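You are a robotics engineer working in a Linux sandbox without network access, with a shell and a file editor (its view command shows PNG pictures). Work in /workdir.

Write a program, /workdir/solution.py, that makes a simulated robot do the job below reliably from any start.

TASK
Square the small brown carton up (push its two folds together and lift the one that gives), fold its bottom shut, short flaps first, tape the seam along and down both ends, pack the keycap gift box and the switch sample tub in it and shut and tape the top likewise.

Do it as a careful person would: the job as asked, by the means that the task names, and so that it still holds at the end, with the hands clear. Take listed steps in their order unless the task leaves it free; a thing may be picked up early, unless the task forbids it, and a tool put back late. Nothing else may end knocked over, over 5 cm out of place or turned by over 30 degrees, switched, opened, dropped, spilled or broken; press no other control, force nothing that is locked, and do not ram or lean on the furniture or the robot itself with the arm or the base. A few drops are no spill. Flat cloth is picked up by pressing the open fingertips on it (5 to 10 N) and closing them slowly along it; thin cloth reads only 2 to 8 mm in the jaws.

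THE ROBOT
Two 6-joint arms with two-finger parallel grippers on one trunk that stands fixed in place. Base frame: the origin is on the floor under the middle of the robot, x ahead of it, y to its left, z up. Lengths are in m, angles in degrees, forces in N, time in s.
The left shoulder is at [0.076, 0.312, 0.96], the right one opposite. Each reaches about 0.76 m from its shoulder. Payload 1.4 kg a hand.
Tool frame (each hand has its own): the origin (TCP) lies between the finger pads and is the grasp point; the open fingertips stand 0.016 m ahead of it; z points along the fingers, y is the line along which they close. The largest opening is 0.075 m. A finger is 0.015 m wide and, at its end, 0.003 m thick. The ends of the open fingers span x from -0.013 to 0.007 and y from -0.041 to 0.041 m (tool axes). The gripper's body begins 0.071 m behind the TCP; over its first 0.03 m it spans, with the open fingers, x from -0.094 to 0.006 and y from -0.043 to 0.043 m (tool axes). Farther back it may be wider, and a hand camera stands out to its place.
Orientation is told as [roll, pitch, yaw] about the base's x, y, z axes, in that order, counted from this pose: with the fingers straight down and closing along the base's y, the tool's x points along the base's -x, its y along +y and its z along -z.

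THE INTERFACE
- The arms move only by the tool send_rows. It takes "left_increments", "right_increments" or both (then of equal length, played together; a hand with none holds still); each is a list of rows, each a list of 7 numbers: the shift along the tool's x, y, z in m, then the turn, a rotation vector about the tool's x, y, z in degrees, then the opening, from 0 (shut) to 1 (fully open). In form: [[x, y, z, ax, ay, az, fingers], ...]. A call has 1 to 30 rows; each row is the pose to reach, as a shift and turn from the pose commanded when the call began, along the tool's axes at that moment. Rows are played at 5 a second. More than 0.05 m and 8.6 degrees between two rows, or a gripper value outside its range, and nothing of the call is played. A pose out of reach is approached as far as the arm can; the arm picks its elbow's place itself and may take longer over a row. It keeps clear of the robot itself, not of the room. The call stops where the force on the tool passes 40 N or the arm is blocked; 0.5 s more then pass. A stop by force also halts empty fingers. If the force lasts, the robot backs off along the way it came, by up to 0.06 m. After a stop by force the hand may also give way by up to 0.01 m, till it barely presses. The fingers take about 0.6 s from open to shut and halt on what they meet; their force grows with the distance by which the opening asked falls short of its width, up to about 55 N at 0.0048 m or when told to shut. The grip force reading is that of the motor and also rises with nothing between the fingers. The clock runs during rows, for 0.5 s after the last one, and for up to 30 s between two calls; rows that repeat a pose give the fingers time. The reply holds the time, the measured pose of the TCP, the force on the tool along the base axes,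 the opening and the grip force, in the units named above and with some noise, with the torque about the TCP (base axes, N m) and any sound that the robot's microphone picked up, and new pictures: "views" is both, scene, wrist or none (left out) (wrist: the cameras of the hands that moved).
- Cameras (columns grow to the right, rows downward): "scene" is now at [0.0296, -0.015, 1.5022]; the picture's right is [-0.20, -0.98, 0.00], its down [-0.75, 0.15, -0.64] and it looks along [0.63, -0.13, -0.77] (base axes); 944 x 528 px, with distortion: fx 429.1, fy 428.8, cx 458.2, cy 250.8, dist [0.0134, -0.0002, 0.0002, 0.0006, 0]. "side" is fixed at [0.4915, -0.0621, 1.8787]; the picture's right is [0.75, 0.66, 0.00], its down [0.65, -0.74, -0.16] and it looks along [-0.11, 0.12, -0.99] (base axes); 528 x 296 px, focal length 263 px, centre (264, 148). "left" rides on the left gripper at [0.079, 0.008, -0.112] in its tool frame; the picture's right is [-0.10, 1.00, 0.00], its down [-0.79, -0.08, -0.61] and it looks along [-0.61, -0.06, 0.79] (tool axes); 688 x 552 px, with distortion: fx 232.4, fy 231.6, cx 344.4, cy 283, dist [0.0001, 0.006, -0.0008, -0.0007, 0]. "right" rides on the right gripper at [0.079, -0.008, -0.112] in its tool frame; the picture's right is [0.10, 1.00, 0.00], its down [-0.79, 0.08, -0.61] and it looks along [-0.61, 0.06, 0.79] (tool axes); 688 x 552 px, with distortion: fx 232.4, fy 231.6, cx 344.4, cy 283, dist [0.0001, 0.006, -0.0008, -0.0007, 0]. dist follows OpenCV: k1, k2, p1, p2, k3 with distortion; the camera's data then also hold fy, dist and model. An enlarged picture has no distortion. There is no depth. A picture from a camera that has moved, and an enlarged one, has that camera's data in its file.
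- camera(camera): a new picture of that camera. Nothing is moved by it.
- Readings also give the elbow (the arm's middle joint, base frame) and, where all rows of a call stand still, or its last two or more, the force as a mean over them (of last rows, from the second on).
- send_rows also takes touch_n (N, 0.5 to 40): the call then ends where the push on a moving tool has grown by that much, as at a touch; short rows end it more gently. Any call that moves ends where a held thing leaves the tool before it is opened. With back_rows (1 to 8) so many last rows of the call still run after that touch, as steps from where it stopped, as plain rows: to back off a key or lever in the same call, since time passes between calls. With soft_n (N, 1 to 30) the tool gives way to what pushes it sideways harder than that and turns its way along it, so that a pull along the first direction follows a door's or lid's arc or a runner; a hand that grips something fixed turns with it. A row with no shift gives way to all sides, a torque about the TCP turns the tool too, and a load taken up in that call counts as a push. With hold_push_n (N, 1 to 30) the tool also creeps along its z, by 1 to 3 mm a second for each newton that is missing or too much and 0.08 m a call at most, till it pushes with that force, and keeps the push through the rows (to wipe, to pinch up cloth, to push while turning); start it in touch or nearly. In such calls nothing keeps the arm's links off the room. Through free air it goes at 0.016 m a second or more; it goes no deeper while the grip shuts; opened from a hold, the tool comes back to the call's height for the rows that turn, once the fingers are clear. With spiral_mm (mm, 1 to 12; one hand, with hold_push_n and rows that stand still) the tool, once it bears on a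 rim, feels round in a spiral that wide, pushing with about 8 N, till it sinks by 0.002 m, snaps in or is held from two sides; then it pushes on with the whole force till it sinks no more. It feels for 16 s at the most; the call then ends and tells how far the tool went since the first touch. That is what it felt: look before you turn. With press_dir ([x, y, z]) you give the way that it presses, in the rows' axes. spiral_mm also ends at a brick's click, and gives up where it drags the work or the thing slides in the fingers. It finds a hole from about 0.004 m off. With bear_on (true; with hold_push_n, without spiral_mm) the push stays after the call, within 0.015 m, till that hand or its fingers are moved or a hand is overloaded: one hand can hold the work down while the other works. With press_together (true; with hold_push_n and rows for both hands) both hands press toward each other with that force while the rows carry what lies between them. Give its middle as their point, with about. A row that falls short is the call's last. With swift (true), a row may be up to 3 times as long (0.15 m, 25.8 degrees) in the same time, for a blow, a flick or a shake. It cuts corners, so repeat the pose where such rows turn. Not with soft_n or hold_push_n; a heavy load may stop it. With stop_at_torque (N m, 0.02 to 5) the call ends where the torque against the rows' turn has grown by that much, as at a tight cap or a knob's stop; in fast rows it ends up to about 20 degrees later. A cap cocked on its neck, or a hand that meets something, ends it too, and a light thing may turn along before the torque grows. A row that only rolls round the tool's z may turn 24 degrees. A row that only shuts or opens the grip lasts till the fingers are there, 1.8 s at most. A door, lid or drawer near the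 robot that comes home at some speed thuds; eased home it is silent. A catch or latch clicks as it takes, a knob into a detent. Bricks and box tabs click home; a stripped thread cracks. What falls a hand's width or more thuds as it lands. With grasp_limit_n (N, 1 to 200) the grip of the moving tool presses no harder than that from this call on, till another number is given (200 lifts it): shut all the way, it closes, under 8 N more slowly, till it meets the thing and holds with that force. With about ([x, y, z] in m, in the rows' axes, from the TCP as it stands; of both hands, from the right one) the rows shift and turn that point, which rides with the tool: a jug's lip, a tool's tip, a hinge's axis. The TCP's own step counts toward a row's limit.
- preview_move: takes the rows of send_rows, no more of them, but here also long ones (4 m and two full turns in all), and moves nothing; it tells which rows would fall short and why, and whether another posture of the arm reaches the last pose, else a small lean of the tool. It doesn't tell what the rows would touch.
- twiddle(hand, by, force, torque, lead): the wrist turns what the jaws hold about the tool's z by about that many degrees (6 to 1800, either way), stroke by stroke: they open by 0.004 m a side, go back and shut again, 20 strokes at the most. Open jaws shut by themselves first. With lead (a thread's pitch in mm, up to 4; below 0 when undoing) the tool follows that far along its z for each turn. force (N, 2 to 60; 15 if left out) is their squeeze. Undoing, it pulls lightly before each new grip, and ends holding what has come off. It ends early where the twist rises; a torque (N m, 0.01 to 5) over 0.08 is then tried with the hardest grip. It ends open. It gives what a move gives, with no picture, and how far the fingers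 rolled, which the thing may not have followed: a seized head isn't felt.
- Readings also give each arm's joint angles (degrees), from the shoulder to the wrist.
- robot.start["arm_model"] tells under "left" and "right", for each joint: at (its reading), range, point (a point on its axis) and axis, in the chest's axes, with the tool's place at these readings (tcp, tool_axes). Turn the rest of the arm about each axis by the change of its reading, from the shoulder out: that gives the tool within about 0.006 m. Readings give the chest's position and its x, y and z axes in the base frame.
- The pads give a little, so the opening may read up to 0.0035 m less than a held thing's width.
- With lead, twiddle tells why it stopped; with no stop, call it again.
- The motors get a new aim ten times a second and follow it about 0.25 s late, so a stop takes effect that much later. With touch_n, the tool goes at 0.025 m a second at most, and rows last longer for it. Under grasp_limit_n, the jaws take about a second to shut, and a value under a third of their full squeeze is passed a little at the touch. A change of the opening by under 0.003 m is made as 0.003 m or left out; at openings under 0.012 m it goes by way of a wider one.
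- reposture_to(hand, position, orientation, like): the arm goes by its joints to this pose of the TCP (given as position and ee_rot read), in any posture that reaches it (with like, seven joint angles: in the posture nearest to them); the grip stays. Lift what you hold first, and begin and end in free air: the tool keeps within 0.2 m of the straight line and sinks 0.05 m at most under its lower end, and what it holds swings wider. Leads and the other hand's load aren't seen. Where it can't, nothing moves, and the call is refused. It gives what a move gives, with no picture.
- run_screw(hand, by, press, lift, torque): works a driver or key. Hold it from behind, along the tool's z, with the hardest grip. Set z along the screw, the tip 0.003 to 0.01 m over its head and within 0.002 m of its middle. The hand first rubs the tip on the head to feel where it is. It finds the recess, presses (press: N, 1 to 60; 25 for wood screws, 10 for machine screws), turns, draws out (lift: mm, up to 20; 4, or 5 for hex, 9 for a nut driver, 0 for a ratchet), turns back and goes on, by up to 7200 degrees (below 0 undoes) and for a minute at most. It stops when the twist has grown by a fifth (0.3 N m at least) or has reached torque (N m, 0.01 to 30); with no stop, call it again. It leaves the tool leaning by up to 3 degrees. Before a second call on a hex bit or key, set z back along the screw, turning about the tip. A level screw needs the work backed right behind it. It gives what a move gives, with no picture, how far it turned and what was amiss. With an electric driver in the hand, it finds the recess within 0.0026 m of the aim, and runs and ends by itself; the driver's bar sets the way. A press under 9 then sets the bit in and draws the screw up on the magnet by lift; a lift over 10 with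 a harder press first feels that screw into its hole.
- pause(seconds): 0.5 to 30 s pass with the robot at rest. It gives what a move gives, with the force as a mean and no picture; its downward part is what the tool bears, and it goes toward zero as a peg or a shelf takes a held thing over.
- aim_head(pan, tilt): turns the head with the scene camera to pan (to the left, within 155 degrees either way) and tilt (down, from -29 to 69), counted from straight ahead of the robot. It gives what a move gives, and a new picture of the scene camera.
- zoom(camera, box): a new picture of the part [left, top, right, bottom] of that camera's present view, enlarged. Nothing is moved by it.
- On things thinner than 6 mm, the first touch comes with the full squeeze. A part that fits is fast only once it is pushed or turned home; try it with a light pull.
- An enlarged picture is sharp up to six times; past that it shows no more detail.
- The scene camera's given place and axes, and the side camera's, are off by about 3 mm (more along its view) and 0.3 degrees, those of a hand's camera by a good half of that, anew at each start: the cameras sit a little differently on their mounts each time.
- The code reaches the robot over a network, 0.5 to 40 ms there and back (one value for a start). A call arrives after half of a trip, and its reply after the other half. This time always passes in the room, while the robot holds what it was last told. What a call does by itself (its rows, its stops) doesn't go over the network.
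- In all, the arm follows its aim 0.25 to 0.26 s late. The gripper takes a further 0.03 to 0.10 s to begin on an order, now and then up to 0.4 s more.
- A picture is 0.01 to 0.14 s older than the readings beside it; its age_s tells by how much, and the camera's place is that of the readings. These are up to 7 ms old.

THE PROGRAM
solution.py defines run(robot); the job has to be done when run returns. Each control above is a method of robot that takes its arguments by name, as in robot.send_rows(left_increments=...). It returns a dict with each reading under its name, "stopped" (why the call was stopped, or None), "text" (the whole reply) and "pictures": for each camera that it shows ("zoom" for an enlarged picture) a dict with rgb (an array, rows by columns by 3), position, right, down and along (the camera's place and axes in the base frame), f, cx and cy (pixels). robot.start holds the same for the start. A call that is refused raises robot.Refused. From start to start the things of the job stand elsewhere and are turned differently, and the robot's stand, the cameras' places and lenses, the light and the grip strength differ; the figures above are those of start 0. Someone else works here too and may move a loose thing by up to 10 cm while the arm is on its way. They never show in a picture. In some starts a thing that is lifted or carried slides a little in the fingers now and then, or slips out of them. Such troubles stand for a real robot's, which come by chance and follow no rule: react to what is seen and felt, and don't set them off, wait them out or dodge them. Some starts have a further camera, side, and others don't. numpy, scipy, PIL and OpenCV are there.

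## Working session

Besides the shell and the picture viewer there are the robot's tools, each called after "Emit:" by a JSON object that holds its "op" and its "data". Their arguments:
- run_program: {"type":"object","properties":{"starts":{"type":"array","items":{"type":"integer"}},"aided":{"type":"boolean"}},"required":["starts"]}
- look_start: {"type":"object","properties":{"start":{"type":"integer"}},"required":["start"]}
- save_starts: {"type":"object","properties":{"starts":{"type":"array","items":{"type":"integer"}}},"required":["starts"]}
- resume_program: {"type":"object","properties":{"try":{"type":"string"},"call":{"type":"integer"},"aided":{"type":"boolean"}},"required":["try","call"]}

Start 0 reads:
t: 0.0
left_position: [0.2518, 0.4746, 0.9998]
left_ee_rot: [0.5, -0.1, 0.3]
left_wrist_force: [0.2, 0.3, 0.2]
left_torque: [-0.01, 0.01, 0.0]
left_opening: 0.0751
left_grasp_force: 0.1
left_joint angles: [-36.4, 4.4, 0.0, 95.5, 79.7, 90.3, -36.1]
left_elbow: [0.0918, 0.3241, 1.2231]
right_position: [0.2688, -0.4483, 1.014]
right_ee_rot: [-0.4, 0.0, -0.2]
right_wrist_force: [-0.1, 0.2, 0.0]
right_torque: [-0.01, 0.02, 0.03]
right_opening: 0.0751
right_grasp_force: 0.1
right_joint angles: [-30.2, 4.8, 0.0, 91.8, 83.2, 90.3, -30.0]
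right_elbow: [0.096, -0.3209, 1.223]
chest position: [0.0002, -0.0, 0.9599]
chest axes: [[1.0, -0.0002, 0.0], [0.0002, 1.0, 0.0], [0.0, 0.0, 1.0]]
head pan, tilt: [-11.3, 49.9]
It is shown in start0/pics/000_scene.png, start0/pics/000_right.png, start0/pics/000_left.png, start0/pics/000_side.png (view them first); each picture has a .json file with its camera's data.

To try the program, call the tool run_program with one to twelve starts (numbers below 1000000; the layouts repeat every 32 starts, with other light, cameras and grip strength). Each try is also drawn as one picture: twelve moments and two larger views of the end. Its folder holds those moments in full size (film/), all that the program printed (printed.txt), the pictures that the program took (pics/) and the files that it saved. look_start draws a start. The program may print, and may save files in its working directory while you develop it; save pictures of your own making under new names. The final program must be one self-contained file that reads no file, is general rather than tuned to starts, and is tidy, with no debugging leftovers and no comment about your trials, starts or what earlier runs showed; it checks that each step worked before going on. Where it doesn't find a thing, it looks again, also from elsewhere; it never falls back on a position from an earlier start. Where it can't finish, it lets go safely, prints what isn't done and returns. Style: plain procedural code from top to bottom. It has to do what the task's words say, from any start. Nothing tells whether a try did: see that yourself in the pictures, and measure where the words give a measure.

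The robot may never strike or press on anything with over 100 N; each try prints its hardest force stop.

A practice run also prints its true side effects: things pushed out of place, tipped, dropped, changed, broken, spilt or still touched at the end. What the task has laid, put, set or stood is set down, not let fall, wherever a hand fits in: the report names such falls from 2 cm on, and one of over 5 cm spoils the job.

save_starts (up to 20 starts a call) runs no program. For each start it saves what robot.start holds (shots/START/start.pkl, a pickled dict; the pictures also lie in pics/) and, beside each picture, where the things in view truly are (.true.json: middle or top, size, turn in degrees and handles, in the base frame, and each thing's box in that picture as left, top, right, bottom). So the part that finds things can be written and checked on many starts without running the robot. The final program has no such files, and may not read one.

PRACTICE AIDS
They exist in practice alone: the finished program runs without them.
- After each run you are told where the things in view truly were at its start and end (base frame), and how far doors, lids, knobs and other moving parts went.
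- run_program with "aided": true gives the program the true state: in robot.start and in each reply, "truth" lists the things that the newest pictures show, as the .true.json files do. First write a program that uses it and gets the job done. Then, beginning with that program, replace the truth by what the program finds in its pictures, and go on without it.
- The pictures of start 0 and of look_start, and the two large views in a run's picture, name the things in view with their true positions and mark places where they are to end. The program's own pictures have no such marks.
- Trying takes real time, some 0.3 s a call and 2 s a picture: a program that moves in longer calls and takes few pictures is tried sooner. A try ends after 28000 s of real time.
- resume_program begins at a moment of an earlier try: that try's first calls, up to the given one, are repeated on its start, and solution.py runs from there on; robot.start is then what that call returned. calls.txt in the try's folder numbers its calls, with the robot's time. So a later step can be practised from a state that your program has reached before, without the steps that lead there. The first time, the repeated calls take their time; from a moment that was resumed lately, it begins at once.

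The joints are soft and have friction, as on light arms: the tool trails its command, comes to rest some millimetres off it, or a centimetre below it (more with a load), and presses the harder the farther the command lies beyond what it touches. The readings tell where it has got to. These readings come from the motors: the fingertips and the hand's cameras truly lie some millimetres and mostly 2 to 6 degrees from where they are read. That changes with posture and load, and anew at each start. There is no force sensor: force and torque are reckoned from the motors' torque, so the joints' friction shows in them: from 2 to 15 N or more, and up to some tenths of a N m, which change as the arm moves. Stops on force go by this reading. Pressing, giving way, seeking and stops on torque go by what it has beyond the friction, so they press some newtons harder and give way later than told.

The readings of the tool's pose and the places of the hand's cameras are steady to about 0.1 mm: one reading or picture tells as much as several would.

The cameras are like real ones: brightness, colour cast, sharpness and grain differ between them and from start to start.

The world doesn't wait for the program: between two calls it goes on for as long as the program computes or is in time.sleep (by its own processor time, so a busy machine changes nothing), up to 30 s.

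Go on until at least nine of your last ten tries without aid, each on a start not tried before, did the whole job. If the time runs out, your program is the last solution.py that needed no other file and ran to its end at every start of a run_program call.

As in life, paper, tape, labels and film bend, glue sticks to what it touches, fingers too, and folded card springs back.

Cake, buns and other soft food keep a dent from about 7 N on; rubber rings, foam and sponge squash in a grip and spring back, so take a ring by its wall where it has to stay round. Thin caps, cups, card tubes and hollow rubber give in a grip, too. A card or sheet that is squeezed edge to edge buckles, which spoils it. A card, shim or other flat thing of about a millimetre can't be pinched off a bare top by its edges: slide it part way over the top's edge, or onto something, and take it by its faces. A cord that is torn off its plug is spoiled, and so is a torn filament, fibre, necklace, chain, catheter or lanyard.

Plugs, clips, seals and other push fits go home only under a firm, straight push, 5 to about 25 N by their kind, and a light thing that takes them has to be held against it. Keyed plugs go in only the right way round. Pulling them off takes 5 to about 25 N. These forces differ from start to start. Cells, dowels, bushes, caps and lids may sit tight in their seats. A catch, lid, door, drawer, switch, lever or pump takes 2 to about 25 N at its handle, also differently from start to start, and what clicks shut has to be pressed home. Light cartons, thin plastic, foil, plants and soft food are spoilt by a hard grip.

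```bash
cd /workdir; ls -laR . | head -60; cat start0/pics/*.json; nproc; free -g; python3 -c "import numpy, scipy, cv2, PIL; print(numpy.__version__, scipy.__version__, cv2.__version__, PIL.__version__)"
```

```text
.:
total 16
drwxr-xr-x  4 agent agent 4096 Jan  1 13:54 .
drwxr-xr-x 22 root  root  4096 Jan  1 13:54 ..
drwxr-xr-x  2 agent agent 4096 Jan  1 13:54 pics
drwxr-xr-x  3 agent agent 4096 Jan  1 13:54 start0

./pics:
total 8
drwxr-xr-x 2 agent agent 4096 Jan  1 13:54 .
drwxr-xr-x 4 agent agent 4096 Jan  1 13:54 ..

./start0:
total 12
drwxr-xr-x 3 agent agent 4096 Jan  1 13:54 .
drwxr-xr-x 4 agent agent 4096 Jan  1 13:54 ..
drwxr-xr-x 2 agent agent 4096 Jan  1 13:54 pics

./start0/pics:
total 2008
drwxr-xr-x 2 agent agent   4096 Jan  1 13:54 .
drwxr-xr-x 3 agent agent   4096 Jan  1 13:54 ..
-rw-r--r-- 1 agent agent    277 Jan  1  1970 000_left.json
-rw-r--r-- 1 agent agent 452161 Jan  1  1970 000_left.png
-rw-r--r-- 1 agent agent    277 Jan  1  1970 000_right.json
-rw-r--r-- 1 agent agent 574425 Jan  1  1970 000_right.png
-rw-r--r-- 1 agent agent    273 Jan  1  1970 000_scene.json
-rw-r--r-- 1 agent agent 708412 Jan  1  1970 000_scene.png
-rw-r--r-- 1 agent agent    196 Jan  1  1970 000_side.json
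-rw-r--r-- 1 agent agent 290540 Jan  1  1970 000_side.png
{"position": [0.1732, 0.4814, 1.1118], "right": [0.0938, 0.9955, 0.0069], "down": [0.7857, -0.0783, 0.6136], "along": [0.6113, -0.0521, -0.7896], "f": 232.4, "cx": 344.4, "cy": 283.0, "fy": 231.6, "dist": [0.0001, 0.006, -0.0008, -0.0007, 0], "model": "radial", "age_s": 0.049}{"position": [0.1898, -0.4549, 1.126], "right": [-0.0939, 0.9955, -0.0085], "down": [0.7874, 0.0794, 0.6113], "along": [0.6092, 0.0506, -0.7913], "f": 232.4, "cx": 344.4, "cy": 283.0, "fy": 231.6, "dist": [0.0001, 0.006, -0.0008, -0.0007, 0], "model": "radial", "age_s": 0.019}{"position": [0.0296, -0.015, 1.5022], "right": [-0.196, -0.9806, 0.0], "down": [-0.7506, 0.15, -0.6435], "along": [0.631, -0.1261, -0.7654], "f": 429.1, "cx": 458.2, "cy": 250.8, "fy": 428.8, "dist": [0.0134, -0.0002, 0.0002, 0.0006, 0], "model": "radial", "age_s": 0.022}{"position": [0.4915, -0.0621, 1.8787], "right": [0.75, 0.6614, 0.0], "down": [0.6529, -0.7404, -0.1599], "along": [-0.1058, 0.1199, -0.9871], "f": 263.1, "cx": 264.0, "cy": 148.0, "age_s": 0.027}2
               total        used        free      shared  buff/cache   available
Mem:               3           0           3           0           0           3
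Swap:              0           0           0
2.3.5 1.16.1 4.12.0 12.3.0
```

View /workdir/start0/pics/000_scene.png

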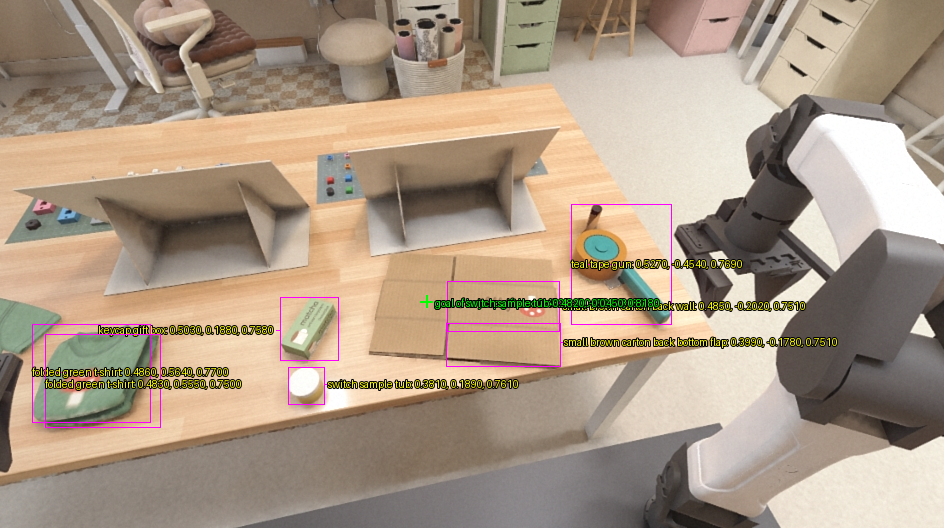

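View /workdir/start0/pics/000_right.png

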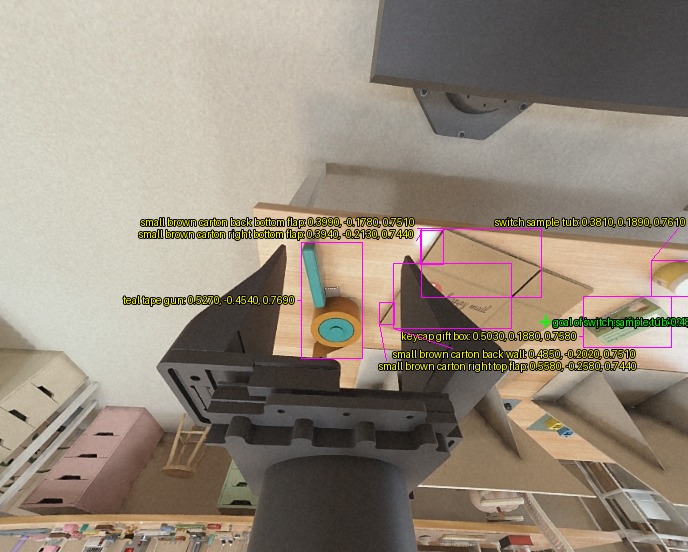

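View /workdir/start0/pics/000_left.png

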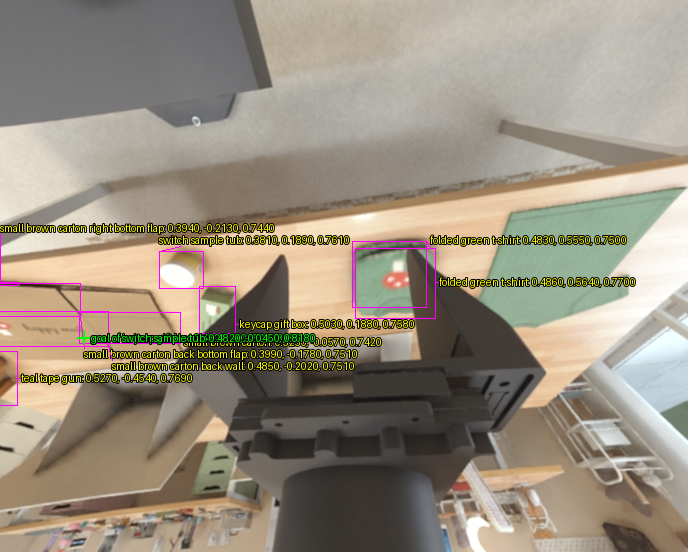

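View /workdir/start0/pics/000_side.png

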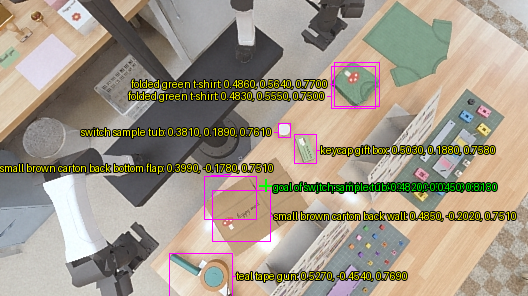

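Emit:
{"op": "save_starts", "data": {"starts": [0,1,2,3,4,5,6,7,8,9,10,11,12,13,14,15,16,17,18,19]}}

```text
shots/0: start.pkl, pics/000_scene.true.json, pics/000_right.true.json, pics/000_left.true.json, pics/000_side.true.json
shots/1: start.pkl, pics/000_scene.true.json, pics/000_right.true.json, pics/000_left.true.json, pics/000_side.true.json
shots/2: start.pkl, pics/000_scene.true.json, pics/000_right.true.json, pics/000_left.true.json, pics/000_side.true.json
shots/3: start.pkl, pics/000_scene.true.json, pics/000_right.true.json, pics/000_left.true.json, pics/000_side.true.json
shots/4: start.pkl, pics/000_scene.true.json, pics/000_right.true.json, pics/000_left.true.json, pics/000_side.true.json
shots/5: start.pkl, pics/000_scene.true.json, pics/000_right.true.json, pics/000_left.true.json, pics/000_side.true.json
shots/6: start.pkl, pics/000_scene.true.json, pics/000_right.true.json, pics/000_left.true.json, pics/000_side.true.json
shots/7: start.pkl, pics/000_scene.true.json, pics/000_right.true.json, pics/000_left.true.json, pics/000_side.true.json
shots/8: start.pkl, pics/000_scene.true.json, pics/000_right.true.json, pics/000_left.true.json, pics/000_side.true.json
shots/9: start.pkl, pics/000_scene.true.json, pics/000_right.true.json, pics/000_left.true.json, pics/000_side.true.json
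shots/10: start.pkl, pics/000_scene.true.json, pics/000_right.true.json, pics/000_left.true.json, pics/000_side.true.json
shots/11: start.pkl, pics/000_scene.true.json, pics/000_right.true.json, pics/000_left.true.json, pics/000_side.true.json
shots/12: start.pkl, pics/000_scene.true.json, pics/000_right.true.json, pics/000_left.true.json, pics/000_side.true.json
shots/13: start.pkl, pics/000_scene.true.json, pics/000_right.true.json, pics/000_left.true.json, pics/000_side.true.json
shots/14: start.pkl, pics/000_scene.true.json, pics/000_right.true.json, pics/000_left.true.json, pics/000_side.true.json
shots/15: start.pkl, pics/000_scene.true.json, pics/000_right.true.json, pics/000_left.true.json, pics/000_side.true.json
shots/16: start.pkl, pics/000_scene.true.json, pics/000_right.true.json, pics/000_left.true.json, pics/000_side.true.json
shots/17: start.pkl, pics/000_scene.true.json, pics/000_right.true.json, pics/000_left.true.json, pics/000_side.true.json
shots/18: start.pkl, pics/000_scene.true.json, pics/000_right.true.json, pics/000_left.true.json, pics/000_side.true.json
shots/19: start.pkl, pics/000_scene.true.json, pics/000_right.true.json, pics/000_left.true.json, pics/000_side.true.json
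```

Emit:
{"op": "save_starts", "data": {"starts": [20,21,22,23,24,25,26,27,28,29,30,31]}}

```text
shots/20: start.pkl, pics/000_scene.true.json, pics/000_right.true.json, pics/000_left.true.json, pics/000_side.true.json
shots/21: start.pkl, pics/000_scene.true.json, pics/000_right.true.json, pics/000_left.true.json, pics/000_side.true.json
shots/22: start.pkl, pics/000_scene.true.json, pics/000_right.true.json, pics/000_left.true.json, pics/000_side.true.json
shots/23: start.pkl, pics/000_scene.true.json, pics/000_right.true.json, pics/000_left.true.json, pics/000_side.true.json
shots/24: start.pkl, pics/000_scene.true.json, pics/000_right.true.json, pics/000_left.true.json, pics/000_side.true.json
shots/25: start.pkl, pics/000_scene.true.json, pics/000_right.true.json, pics/000_left.true.json, pics/000_side.true.json
shots/26: start.pkl, pics/000_scene.true.json, pics/000_right.true.json, pics/000_left.true.json, pics/000_side.true.json
shots/27: start.pkl, pics/000_scene.true.json, pics/000_right.true.json, pics/000_left.true.json, pics/000_side.true.json
shots/28: start.pkl, pics/000_scene.true.json, pics/000_right.true.json, pics/000_left.true.json, pics/000_side.true.json
shots/29: start.pkl, pics/000_scene.true.json, pics/000_right.true.json, pics/000_left.true.json, pics/000_side.true.json
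shots/30: start.pkl, pics/000_scene.true.json, pics/000_right.true.json, pics/000_left.true.json, pics/000_side.true.json
shots/31: start.pkl, pics/000_scene.true.json, pics/000_right.true.json, pics/000_left.true.json, pics/000_side.true.json
```

```bash
cd /workdir; ls shots/0 shots/0/pics; for c in scene right left side; do echo $c; python3 -c "
import json
d=json.load(open('shots/0/pics/000_$c.true.json'))
if isinstance(d,dict):
    for k,v in d.items(): print(k, json.dumps(v))
else:
    for v in d: print(json.dumps(v))
"; done
python3 - <<'E'
import pickle
s=pickle.load(open('/workdir/shots/0/start.pkl','rb'))
for k,v in s.items():
    if k=='pictures':
        for c,p in v.items(): print(c,{a:(b if a!='rgb' else b.shape) for a,b in p.items()})
    else: print(k,v)
E
```

```text
shots/0:
pics
start.pkl

shots/0/pics:
000_left.json
000_left.png
000_left.true.json
000_right.json
000_right.png
000_right.true.json
000_scene.json
000_scene.png
000_scene.true.json
000_side.json
000_side.png
000_side.true.json
scene
time_s 0.0
things [{"name": "small brown carton", "centre": [0.525, -0.057, 0.742], "size": [0.22, 0.101, 0.004], "yaw": -105.0, "tilt": 0, "foot_top_z": [0.74, 0.743]}, {"name": "keycap gift box", "centre": [0.503, 0.188, 0.758], "size": [0.11, 0.052, 0.036], "yaw": -30.0, "tilt": 0, "foot_top_z": [0.74, 0.776], "box": [280, 297, 338, 360]}, {"name": "small brown carton inside", "top": [0.482, -0.045, 0.818], "size": [0.208, 0.138], "yaw": -105.0}, {"name": "switch sample tub", "centre": [0.381, 0.189, 0.761], "size": [0.053, 0.053, 0.042], "yaw": 99.0, "tilt": 0, "foot_top_z": [0.74, 0.782], "box": [288, 367, 324, 404]}, {"name": "folded green t-shirt", "centre": [0.486, 0.564, 0.77], "size": [0.163, 0.178, 0.02], "yaw": -89.0, "tilt": 0, "foot_top_z": [0.76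, 0.78], "box": [32, 324, 150, 422]}, {"name": "folded green t-shirt", "centre": [0.483, 0.555, 0.75], "size": [0.163, 0.178, 0.02], "yaw": -91.0, "tilt": 0, "foot_top_z": [0.738, 0.762], "box": [45, 334, 160, 427]}, {"name": "teal tape gun", "centre": [0.527, -0.454, 0.769], "size": [0.307, 0.125, 0.058], "yaw": 11.0, "tilt": 0, "foot_top_z": [0.74, 0.798], "handles": [[0.438, -0.49, 0.769]], "box": [571, 204, 671, 324]}, {"name": "small brown carton right bottom flap", "centre": [0.394, -0.213, 0.744], "handles": [[0.371, -0.182, 0.744]], "moves": "turns", "axis": [0.27, 0.96, -0.03], "pivot": [0.431, -0.223, 0.744], "now": -0.0, "shut_open": [90.0, 0.0]}, {"name": "small brown carton back bottom flap", "centre": [0.399, -0.178, 0.751], "handles": [[0.361, -0.205, 0.751]], "moves": "turns", "axis": [-0.27, -0.96, 0.0], "pivot": [0.436, -0.188, 0.751], "now": 0.0, "shut_open": [90.0, 0.0], "box": [446, 323, 560, 366]}, {"name": "small brown carton back wall", "centre": [0.485, -0.202, 0.751], "moves": "turns", "axis": [-0.96, 0.27, 0.0], "pivot": [0.456, -0.308, 0.749], "now": 178.0, "shut_open": [90.0, 0.0], "box": [447, 281, 559, 331]}, {"name": "small brown carton right top flap", "centre": [0.558, -0.258, 0.744], "handles": [[0.586, -0.266, 0.744]], "moves": "turns", "axis": [-0.27, -0.96, 0.03], "pivot": [0.521, -0.248, 0.744], "now": -0.0, "shut_open": [90.0, 0.0]}]
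right
time_s 0.0
things [{"name": "small brown carton", "centre": [0.525, -0.057, 0.742], "size": [0.22, 0.101, 0.004], "yaw": -105.0, "tilt": 0, "foot_top_z": [0.74, 0.743]}, {"name": "keycap gift box", "centre": [0.503, 0.188, 0.758], "size": [0.11, 0.052, 0.036], "yaw": -30.0, "tilt": 0, "foot_top_z": [0.74, 0.776], "box": [583, 296, 671, 347]}, {"name": "small brown carton inside", "top": [0.482, -0.045, 0.818], "size": [0.208, 0.138], "yaw": -105.0}, {"name": "switch sample tub", "centre": [0.381, 0.189, 0.761], "size": [0.053, 0.053, 0.042], "yaw": 99.0, "tilt": 0, "foot_top_z": [0.74, 0.782], "box": [651, 260, 706, 296]}, {"name": "folded green t-shirt", "centre": [0.486, 0.564, 0.77], "size": [0.163, 0.178, 0.02], "yaw": -89.0, "tilt": 0, "foot_top_z": [0.76, 0.78]}, {"name": "folded green t-shirt", "centre": [0.483, 0.555, 0.75], "size": [0.163, 0.178, 0.02], "yaw": -91.0, "tilt": 0, "foot_top_z": [0.738, 0.762]}, {"name": "teal tape gun", "centre": [0.527, -0.454, 0.769], "size": [0.307, 0.125, 0.058], "yaw": 11.0, "tilt": 0, "foot_top_z": [0.74, 0.798], "handles": [[0.438, -0.49, 0.769]], "box": [301, 242, 362, 358]}, {"name": "small brown carton right bottom flap", "centre": [0.394, -0.213, 0.744], "handles": [[0.371, -0.182, 0.744]], "moves": "turns", "axis": [0.27, 0.96, -0.03], "pivot": [0.431, -0.223, 0.744], "now": -0.0, "shut_open": [90.0, 0.0], "box": [420, 230, 443, 264]}, {"name": "small brown carton back bottom flap", "centre": [0.399, -0.178, 0.751], "handles": [[0.361, -0.205, 0.751]], "moves": "turns", "axis": [-0.27, -0.96, 0.0], "pivot": [0.436, -0.188, 0.751], "now": 0.0, "shut_open": [90.0, 0.0], "box": [421, 228, 541, 297]}, {"name": "small brown carton back wall", "centre": [0.485, -0.202, 0.751], "moves": "turns", "axis": [-0.96, 0.27, 0.0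], "pivot": [0.456, -0.308, 0.749], "now": 178.0, "shut_open": [90.0, 0.0], "box": [393, 263, 511, 328]}, {"name": "small brown carton right top flap", "centre": [0.558, -0.258, 0.744], "handles": [[0.586, -0.266, 0.744]], "moves": "turns", "axis": [-0.27, -0.96, 0.03], "pivot": [0.521, -0.248, 0.744], "now": -0.0, "shut_open": [90.0, 0.0], "box": [379, 302, 394, 324]}]
left
time_s 0.0
things [{"name": "small brown carton", "centre": [0.525, -0.057, 0.742], "size": [0.22, 0.101, 0.004], "yaw": -105.0, "tilt": 0, "foot_top_z": [0.74, 0.743], "box": [79, 312, 180, 343]}, {"name": "keycap gift box", "centre": [0.503, 0.188, 0.758], "size": [0.11, 0.052, 0.036], "yaw": -30.0, "tilt": 0, "foot_top_z": [0.74, 0.776], "box": [199, 286, 235, 333]}, {"name": "small brown carton inside", "top": [0.482, -0.045, 0.818], "size": [0.208, 0.138], "yaw": -105.0}, {"name": "switch sample tub", "centre": [0.381, 0.189, 0.761], "size": [0.053, 0.053, 0.042], "yaw": 99.0, "tilt": 0, "foot_top_z": [0.74, 0.782], "box": [159, 251, 203, 288]}, {"name": "folded green t-shirt", "centre": [0.486, 0.564, 0.77], "size": [0.163, 0.178, 0.02], "yaw": -89.0, "tilt": 0, "foot_top_z": [0.76, 0.78], "box": [355, 248, 435, 318]}, {"name": "folded green t-shirt", "centre": [0.483, 0.555, 0.75], "size": [0.163, 0.178, 0.02], "yaw": -91.0, "tilt": 0, "foot_top_z": [0.738, 0.762], "box": [352, 241, 426, 307]}, {"name": "teal tape gun", "centre": [0.527, -0.454, 0.769], "size": [0.307, 0.125, 0.058], "yaw": 11.0, "tilt": 0, "foot_top_z": [0.74, 0.798], "handles": [[0.438, -0.49, 0.769]], "box": [-22, 351, 17, 405]}, {"name": "small brown carton right bottom flap", "centre": [0.394, -0.213, 0.744], "handles": [[0.371, -0.182, 0.744]], "moves": "turns", "axis": [0.27, 0.96, -0.03], "pivot": [0.431, -0.223, 0.744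], "now": -0.0, "shut_open": [90.0, 0.0], "box": [-19, 282, 18, 285]}, {"name": "small brown carton back bottom flap", "centre": [0.399, -0.178, 0.751], "handles": [[0.361, -0.205, 0.751]], "moves": "turns", "axis": [-0.27, -0.96, 0.0], "pivot": [0.436, -0.188, 0.751], "now": 0.0, "shut_open": [90.0, 0.0], "box": [-19, 283, 80, 316]}, {"name": "small brown carton back wall", "centre": [0.485, -0.202, 0.751], "moves": "turns", "axis": [-0.96, 0.27, 0.0], "pivot": [0.456, -0.308, 0.749], "now": 178.0, "shut_open": [90.0, 0.0], "box": [-20, 311, 108, 346]}, {"name": "small brown carton right top flap", "centre": [0.558, -0.258, 0.744], "handles": [[0.586, -0.266, 0.744]], "moves": "turns", "axis": [-0.27, -0.96, 0.03], "pivot": [0.521, -0.248, 0.744], "now": -0.0, "shut_open": [90.0, 0.0]}]
side
time_s 0.0
things [{"name": "small brown carton", "centre": [0.525, -0.057, 0.742], "size": [0.22, 0.101, 0.004], "yaw": -105.0, "tilt": 0, "foot_top_z": [0.74, 0.743]}, {"name": "keycap gift box", "centre": [0.503, 0.188, 0.758], "size": [0.11, 0.052, 0.036], "yaw": -30.0, "tilt": 0, "foot_top_z": [0.74, 0.776], "box": [294, 134, 316, 163]}, {"name": "small brown carton inside", "top": [0.482, -0.045, 0.818], "size": [0.208, 0.138], "yaw": -105.0}, {"name": "switch sample tub", "centre": [0.381, 0.189, 0.761], "size": [0.053, 0.053, 0.042], "yaw": 99.0, "tilt": 0, "foot_top_z": [0.74, 0.782], "box": [278, 123, 290, 137]}, {"name": "folded green t-shirt", "centre": [0.486, 0.564, 0.77], "size": [0.163, 0.178, 0.02], "yaw": -89.0, "tilt": 0, "foot_top_z": [0.76, 0.78], "box": [334, 62, 379, 106]}, {"name": "folded green t-shirt", "centre": [0.483, 0.555, 0.75], "size": [0.163, 0.178, 0.02], "yaw": -91.0, "tilt": 0, "foot_top_z": [0.738, 0.762], "box": [331, 66, 375, 108]}, {"name": "teal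 tape gun", "centre": [0.527, -0.454, 0.769], "size": [0.307, 0.125, 0.058], "yaw": 11.0, "tilt": 0, "foot_top_z": [0.74, 0.798], "handles": [[0.438, -0.49, 0.769]], "box": [169, 253, 232, 296]}, {"name": "small brown carton right bottom flap", "centre": [0.394, -0.213, 0.744], "handles": [[0.371, -0.182, 0.744]], "moves": "turns", "axis": [0.27, 0.96, -0.03], "pivot": [0.431, -0.223, 0.744], "now": -0.0, "shut_open": [90.0, 0.0]}, {"name": "small brown carton back bottom flap", "centre": [0.399, -0.178, 0.751], "handles": [[0.361, -0.205, 0.751]], "moves": "turns", "axis": [-0.27, -0.96, 0.0], "pivot": [0.436, -0.188, 0.751], "now": 0.0, "shut_open": [90.0, 0.0], "box": [204, 176, 256, 219]}, {"name": "small brown carton back wall", "centre": [0.485, -0.202, 0.751], "moves": "turns", "axis": [-0.96, 0.27, 0.0], "pivot": [0.456, -0.308, 0.749], "now": 178.0, "shut_open": [90.0, 0.0], "box": [212, 190, 270, 241]}, {"name": "small brown carton right top flap", "centre": [0.558, -0.258, 0.744], "handles": [[0.586, -0.266, 0.744]], "moves": "turns", "axis": [-0.27, -0.96, 0.03], "pivot": [0.521, -0.248, 0.744], "now": -0.0, "shut_open": [90.0, 0.0]}]
stopped None
text t: 0.0
left_position: [0.2518, 0.4746, 0.9998]
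left_ee_rot: [0.5, -0.1, 0.3]
left_wrist_force: [0.2, 0.3, 0.2]
left_torque: [-0.01, 0.01, 0.0]
left_opening: 0.0751
left_grasp_force: 0.1
left_joint angles: [-36.4, 4.4, 0.0, 95.5, 79.7, 90.3, -36.1]
left_elbow: [0.0918, 0.3241, 1.2231]
right_position: [0.2688, -0.4483, 1.014]
right_ee_rot: [-0.4, 0.0, -0.2]
right_wrist_force: [-0.1, 0.2, 0.0]
right_torque: [-0.01, 0.02, 0.03]
right_opening: 0.0751
right_grasp_force: 0.1
right_joint angles: [-30.2, 4.8, 0.0, 91.8, 83.2, 90.3, -30.0]
right_elbow: [0.096, -0.3209, 1.223]
chest position: [0.0002, -0.0, 0.9599]
chest axes: [[1.0, -0.0002, 0.0], [0.0002, 1.0, 0.0], [0.0, 0.0, 1.0]]
head pan, tilt: [-11.3, 49.9]
t 0.0
left_position [0.2518, 0.4746, 0.9998]
left_ee_rot [0.5, -0.1, 0.3]
left_wrist_force [0.2, 0.3, 0.2]
left_torque [-0.01, 0.01, 0.0]
left_opening 0.0751
left_grasp_force 0.1
left_joint angles [-36.4, 4.4, 0.0, 95.5, 79.7, 90.3, -36.1]
left_elbow [0.0918, 0.3241, 1.2231]
right_position [0.2688, -0.4483, 1.014]
right_ee_rot [-0.4, 0.0, -0.2]
right_wrist_force [-0.1, 0.2, 0.0]
right_torque [-0.01, 0.02, 0.03]
right_opening 0.0751
right_grasp_force 0.1
right_joint angles [-30.2, 4.8, 0.0, 91.8, 83.2, 90.3, -30.0]
right_elbow [0.096, -0.3209, 1.223]
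chest position [0.0002, -0.0, 0.9599]
chest axes [[1.0, -0.0002, 0.0], [0.0002, 1.0, 0.0], [0.0, 0.0, 1.0]]
head pan, tilt [-11.3, 49.9]
scene {'position': array([ 0.0296, -0.015 ,  1.5022]), 'right': array([-0.196 , -0.9806,  0.    ]), 'down': array([-0.7506,  0.15  , -0.6435]), 'along': array([ 0.631 , -0.1261, -0.7654]), 'f': 429.1, 'cx': 458.2, 'cy': 250.8, 'fy': 428.8, 'dist': array([ 0.0134, -0.0002,  0.0002,  0.0006,  0.    ]), 'model': 'radial', 'age_s': 0.022, 'rgb': (528, 944, 3)}
right {'position': array([ 0.1898, -0.4549,  1.126 ]), 'right': array([-0.0939,  0.9955, -0.0085]), 'down': array([0.7874, 0.0794, 0.6113]), 'along': array([ 0.6092,  0.0506, -0.7913]), 'f': 232.4, 'cx': 344.4, 'cy': 283.0, 'fy': 231.6, 'dist': array([ 0.0001,  0.006 , -0.0008, -0.0007,  0.    ]), 'model': 'radial', 'age_s': 0.019, 'rgb': (552, 688, 3)}
left {'position': array([0.1732, 0.4814, 1.1118]), 'right': array([0.0938, 0.9955, 0.0069]), 'down': array([ 0.7857, -0.0783,  0.6136]), 'along': array([ 0.6113, -0.0521, -0.7896]), 'f': 232.4, 'cx': 344.4, 'cy': 283.0, 'fy': 231.6, 'dist': array([ 0.0001,  0.006 , -0.0008, -0.0007,  0.    ]), 'model': 'radial', 'age_s': 0.049, 'rgb': (552, 688, 3)}
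side {'position': array([ 0.4915, -0.0621,  1.8787]), 'right': array([0.75  , 0.6614, 0.    ]), 'down': array([ 0.6529, -0.7404, -0.1599]), 'along': array([-0.1058,  0.1199, -0.9871]), 'f': 263.1, 'cx': 264.0, 'cy': 148.0, 'age_s': 0.027, 'rgb': (296, 528, 3)}
arm_model {'left': {'at': [-36.39, 4.39, 0.0, 95.53, 79.7, 90.31, -36.12], 'range': [[-148.0, 173.0], [-88.0, 118.0], [0.0, 0.0], [2.0, 175.0], [-88.0, 88.0], [2.0, 178.0], [-118.0, 118.0]], 'point': [[0.06, 0.3, -0.0409], [0.0761, 0.3118, 0.0], [0.0761, 0.3118, 0.0], [0.0924, 0.3238, 0.2632], [0.295, 0.4731, 0.2801], [0.3272, 0.4969, 0.2064], [0.2954, 0.4737, 0.1708]], 'axis': [[0.0, 0.0, -1.0], [-0.5932, 0.805, 0.0], [0.0, 0.0, 0.0], [-0.5932, 0.805, 0.0], [-0.5932, 0.805, 0.0], [0.805, 0.5932, 0.0065], [-0.002, -0.0082, 1.0]], 'slides': [False, False, False, False, False, False, False], 'tcp': [0.2517, 0.4746, 0.0397], 'tool_axes': [[-1.0, -0.0048, -0.0021], [-0.0048, 1.0, 0.0082], [0.002, 0.0082, -1.0]]}, 'right': {'at': [-30.19, 4.8, 0.0, 91.82, 83.2, 90.35, -30.02], 'range': [[-148.0, 173.0], [-88.0, 118.0], [0.0, 0.0], [2.0, 175.0], [-88.0, 88.0], [2.0, 178.0], [-118.0, 118.0]], 'point': [[0.06, -0.3, -0.0409], [0.0773, -0.31, 0.0], [0.0773, -0.31, 0.0], [0.0964, -0.3211, 0.2631], [0.3127, -0.447, 0.2944], [0.3471, -0.467, 0.2206], [0.3129, -0.4474, 0.1851]], 'axis': [[0.0, 0.0, 1.0], [0.5028, 0.8644, 0.0], [0.0, 0.0, 0.0], [0.5028, 0.8644, 0.0], [0.5028, 0.8644, 0.0], [-0.8644, 0.5028, -0.0032], [-0.0003, -0.0068, -1.0]], 'slides': [False, False, False, False, False, False, False], 'tcp': [0.2689, -0.4481, 0.0541], 'tool_axes': [[-1.0, 0.0028, 0.0003], [0.0028, 1.0, -0.0068], [-0.0003, -0.0068, -1.0]]}}
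```

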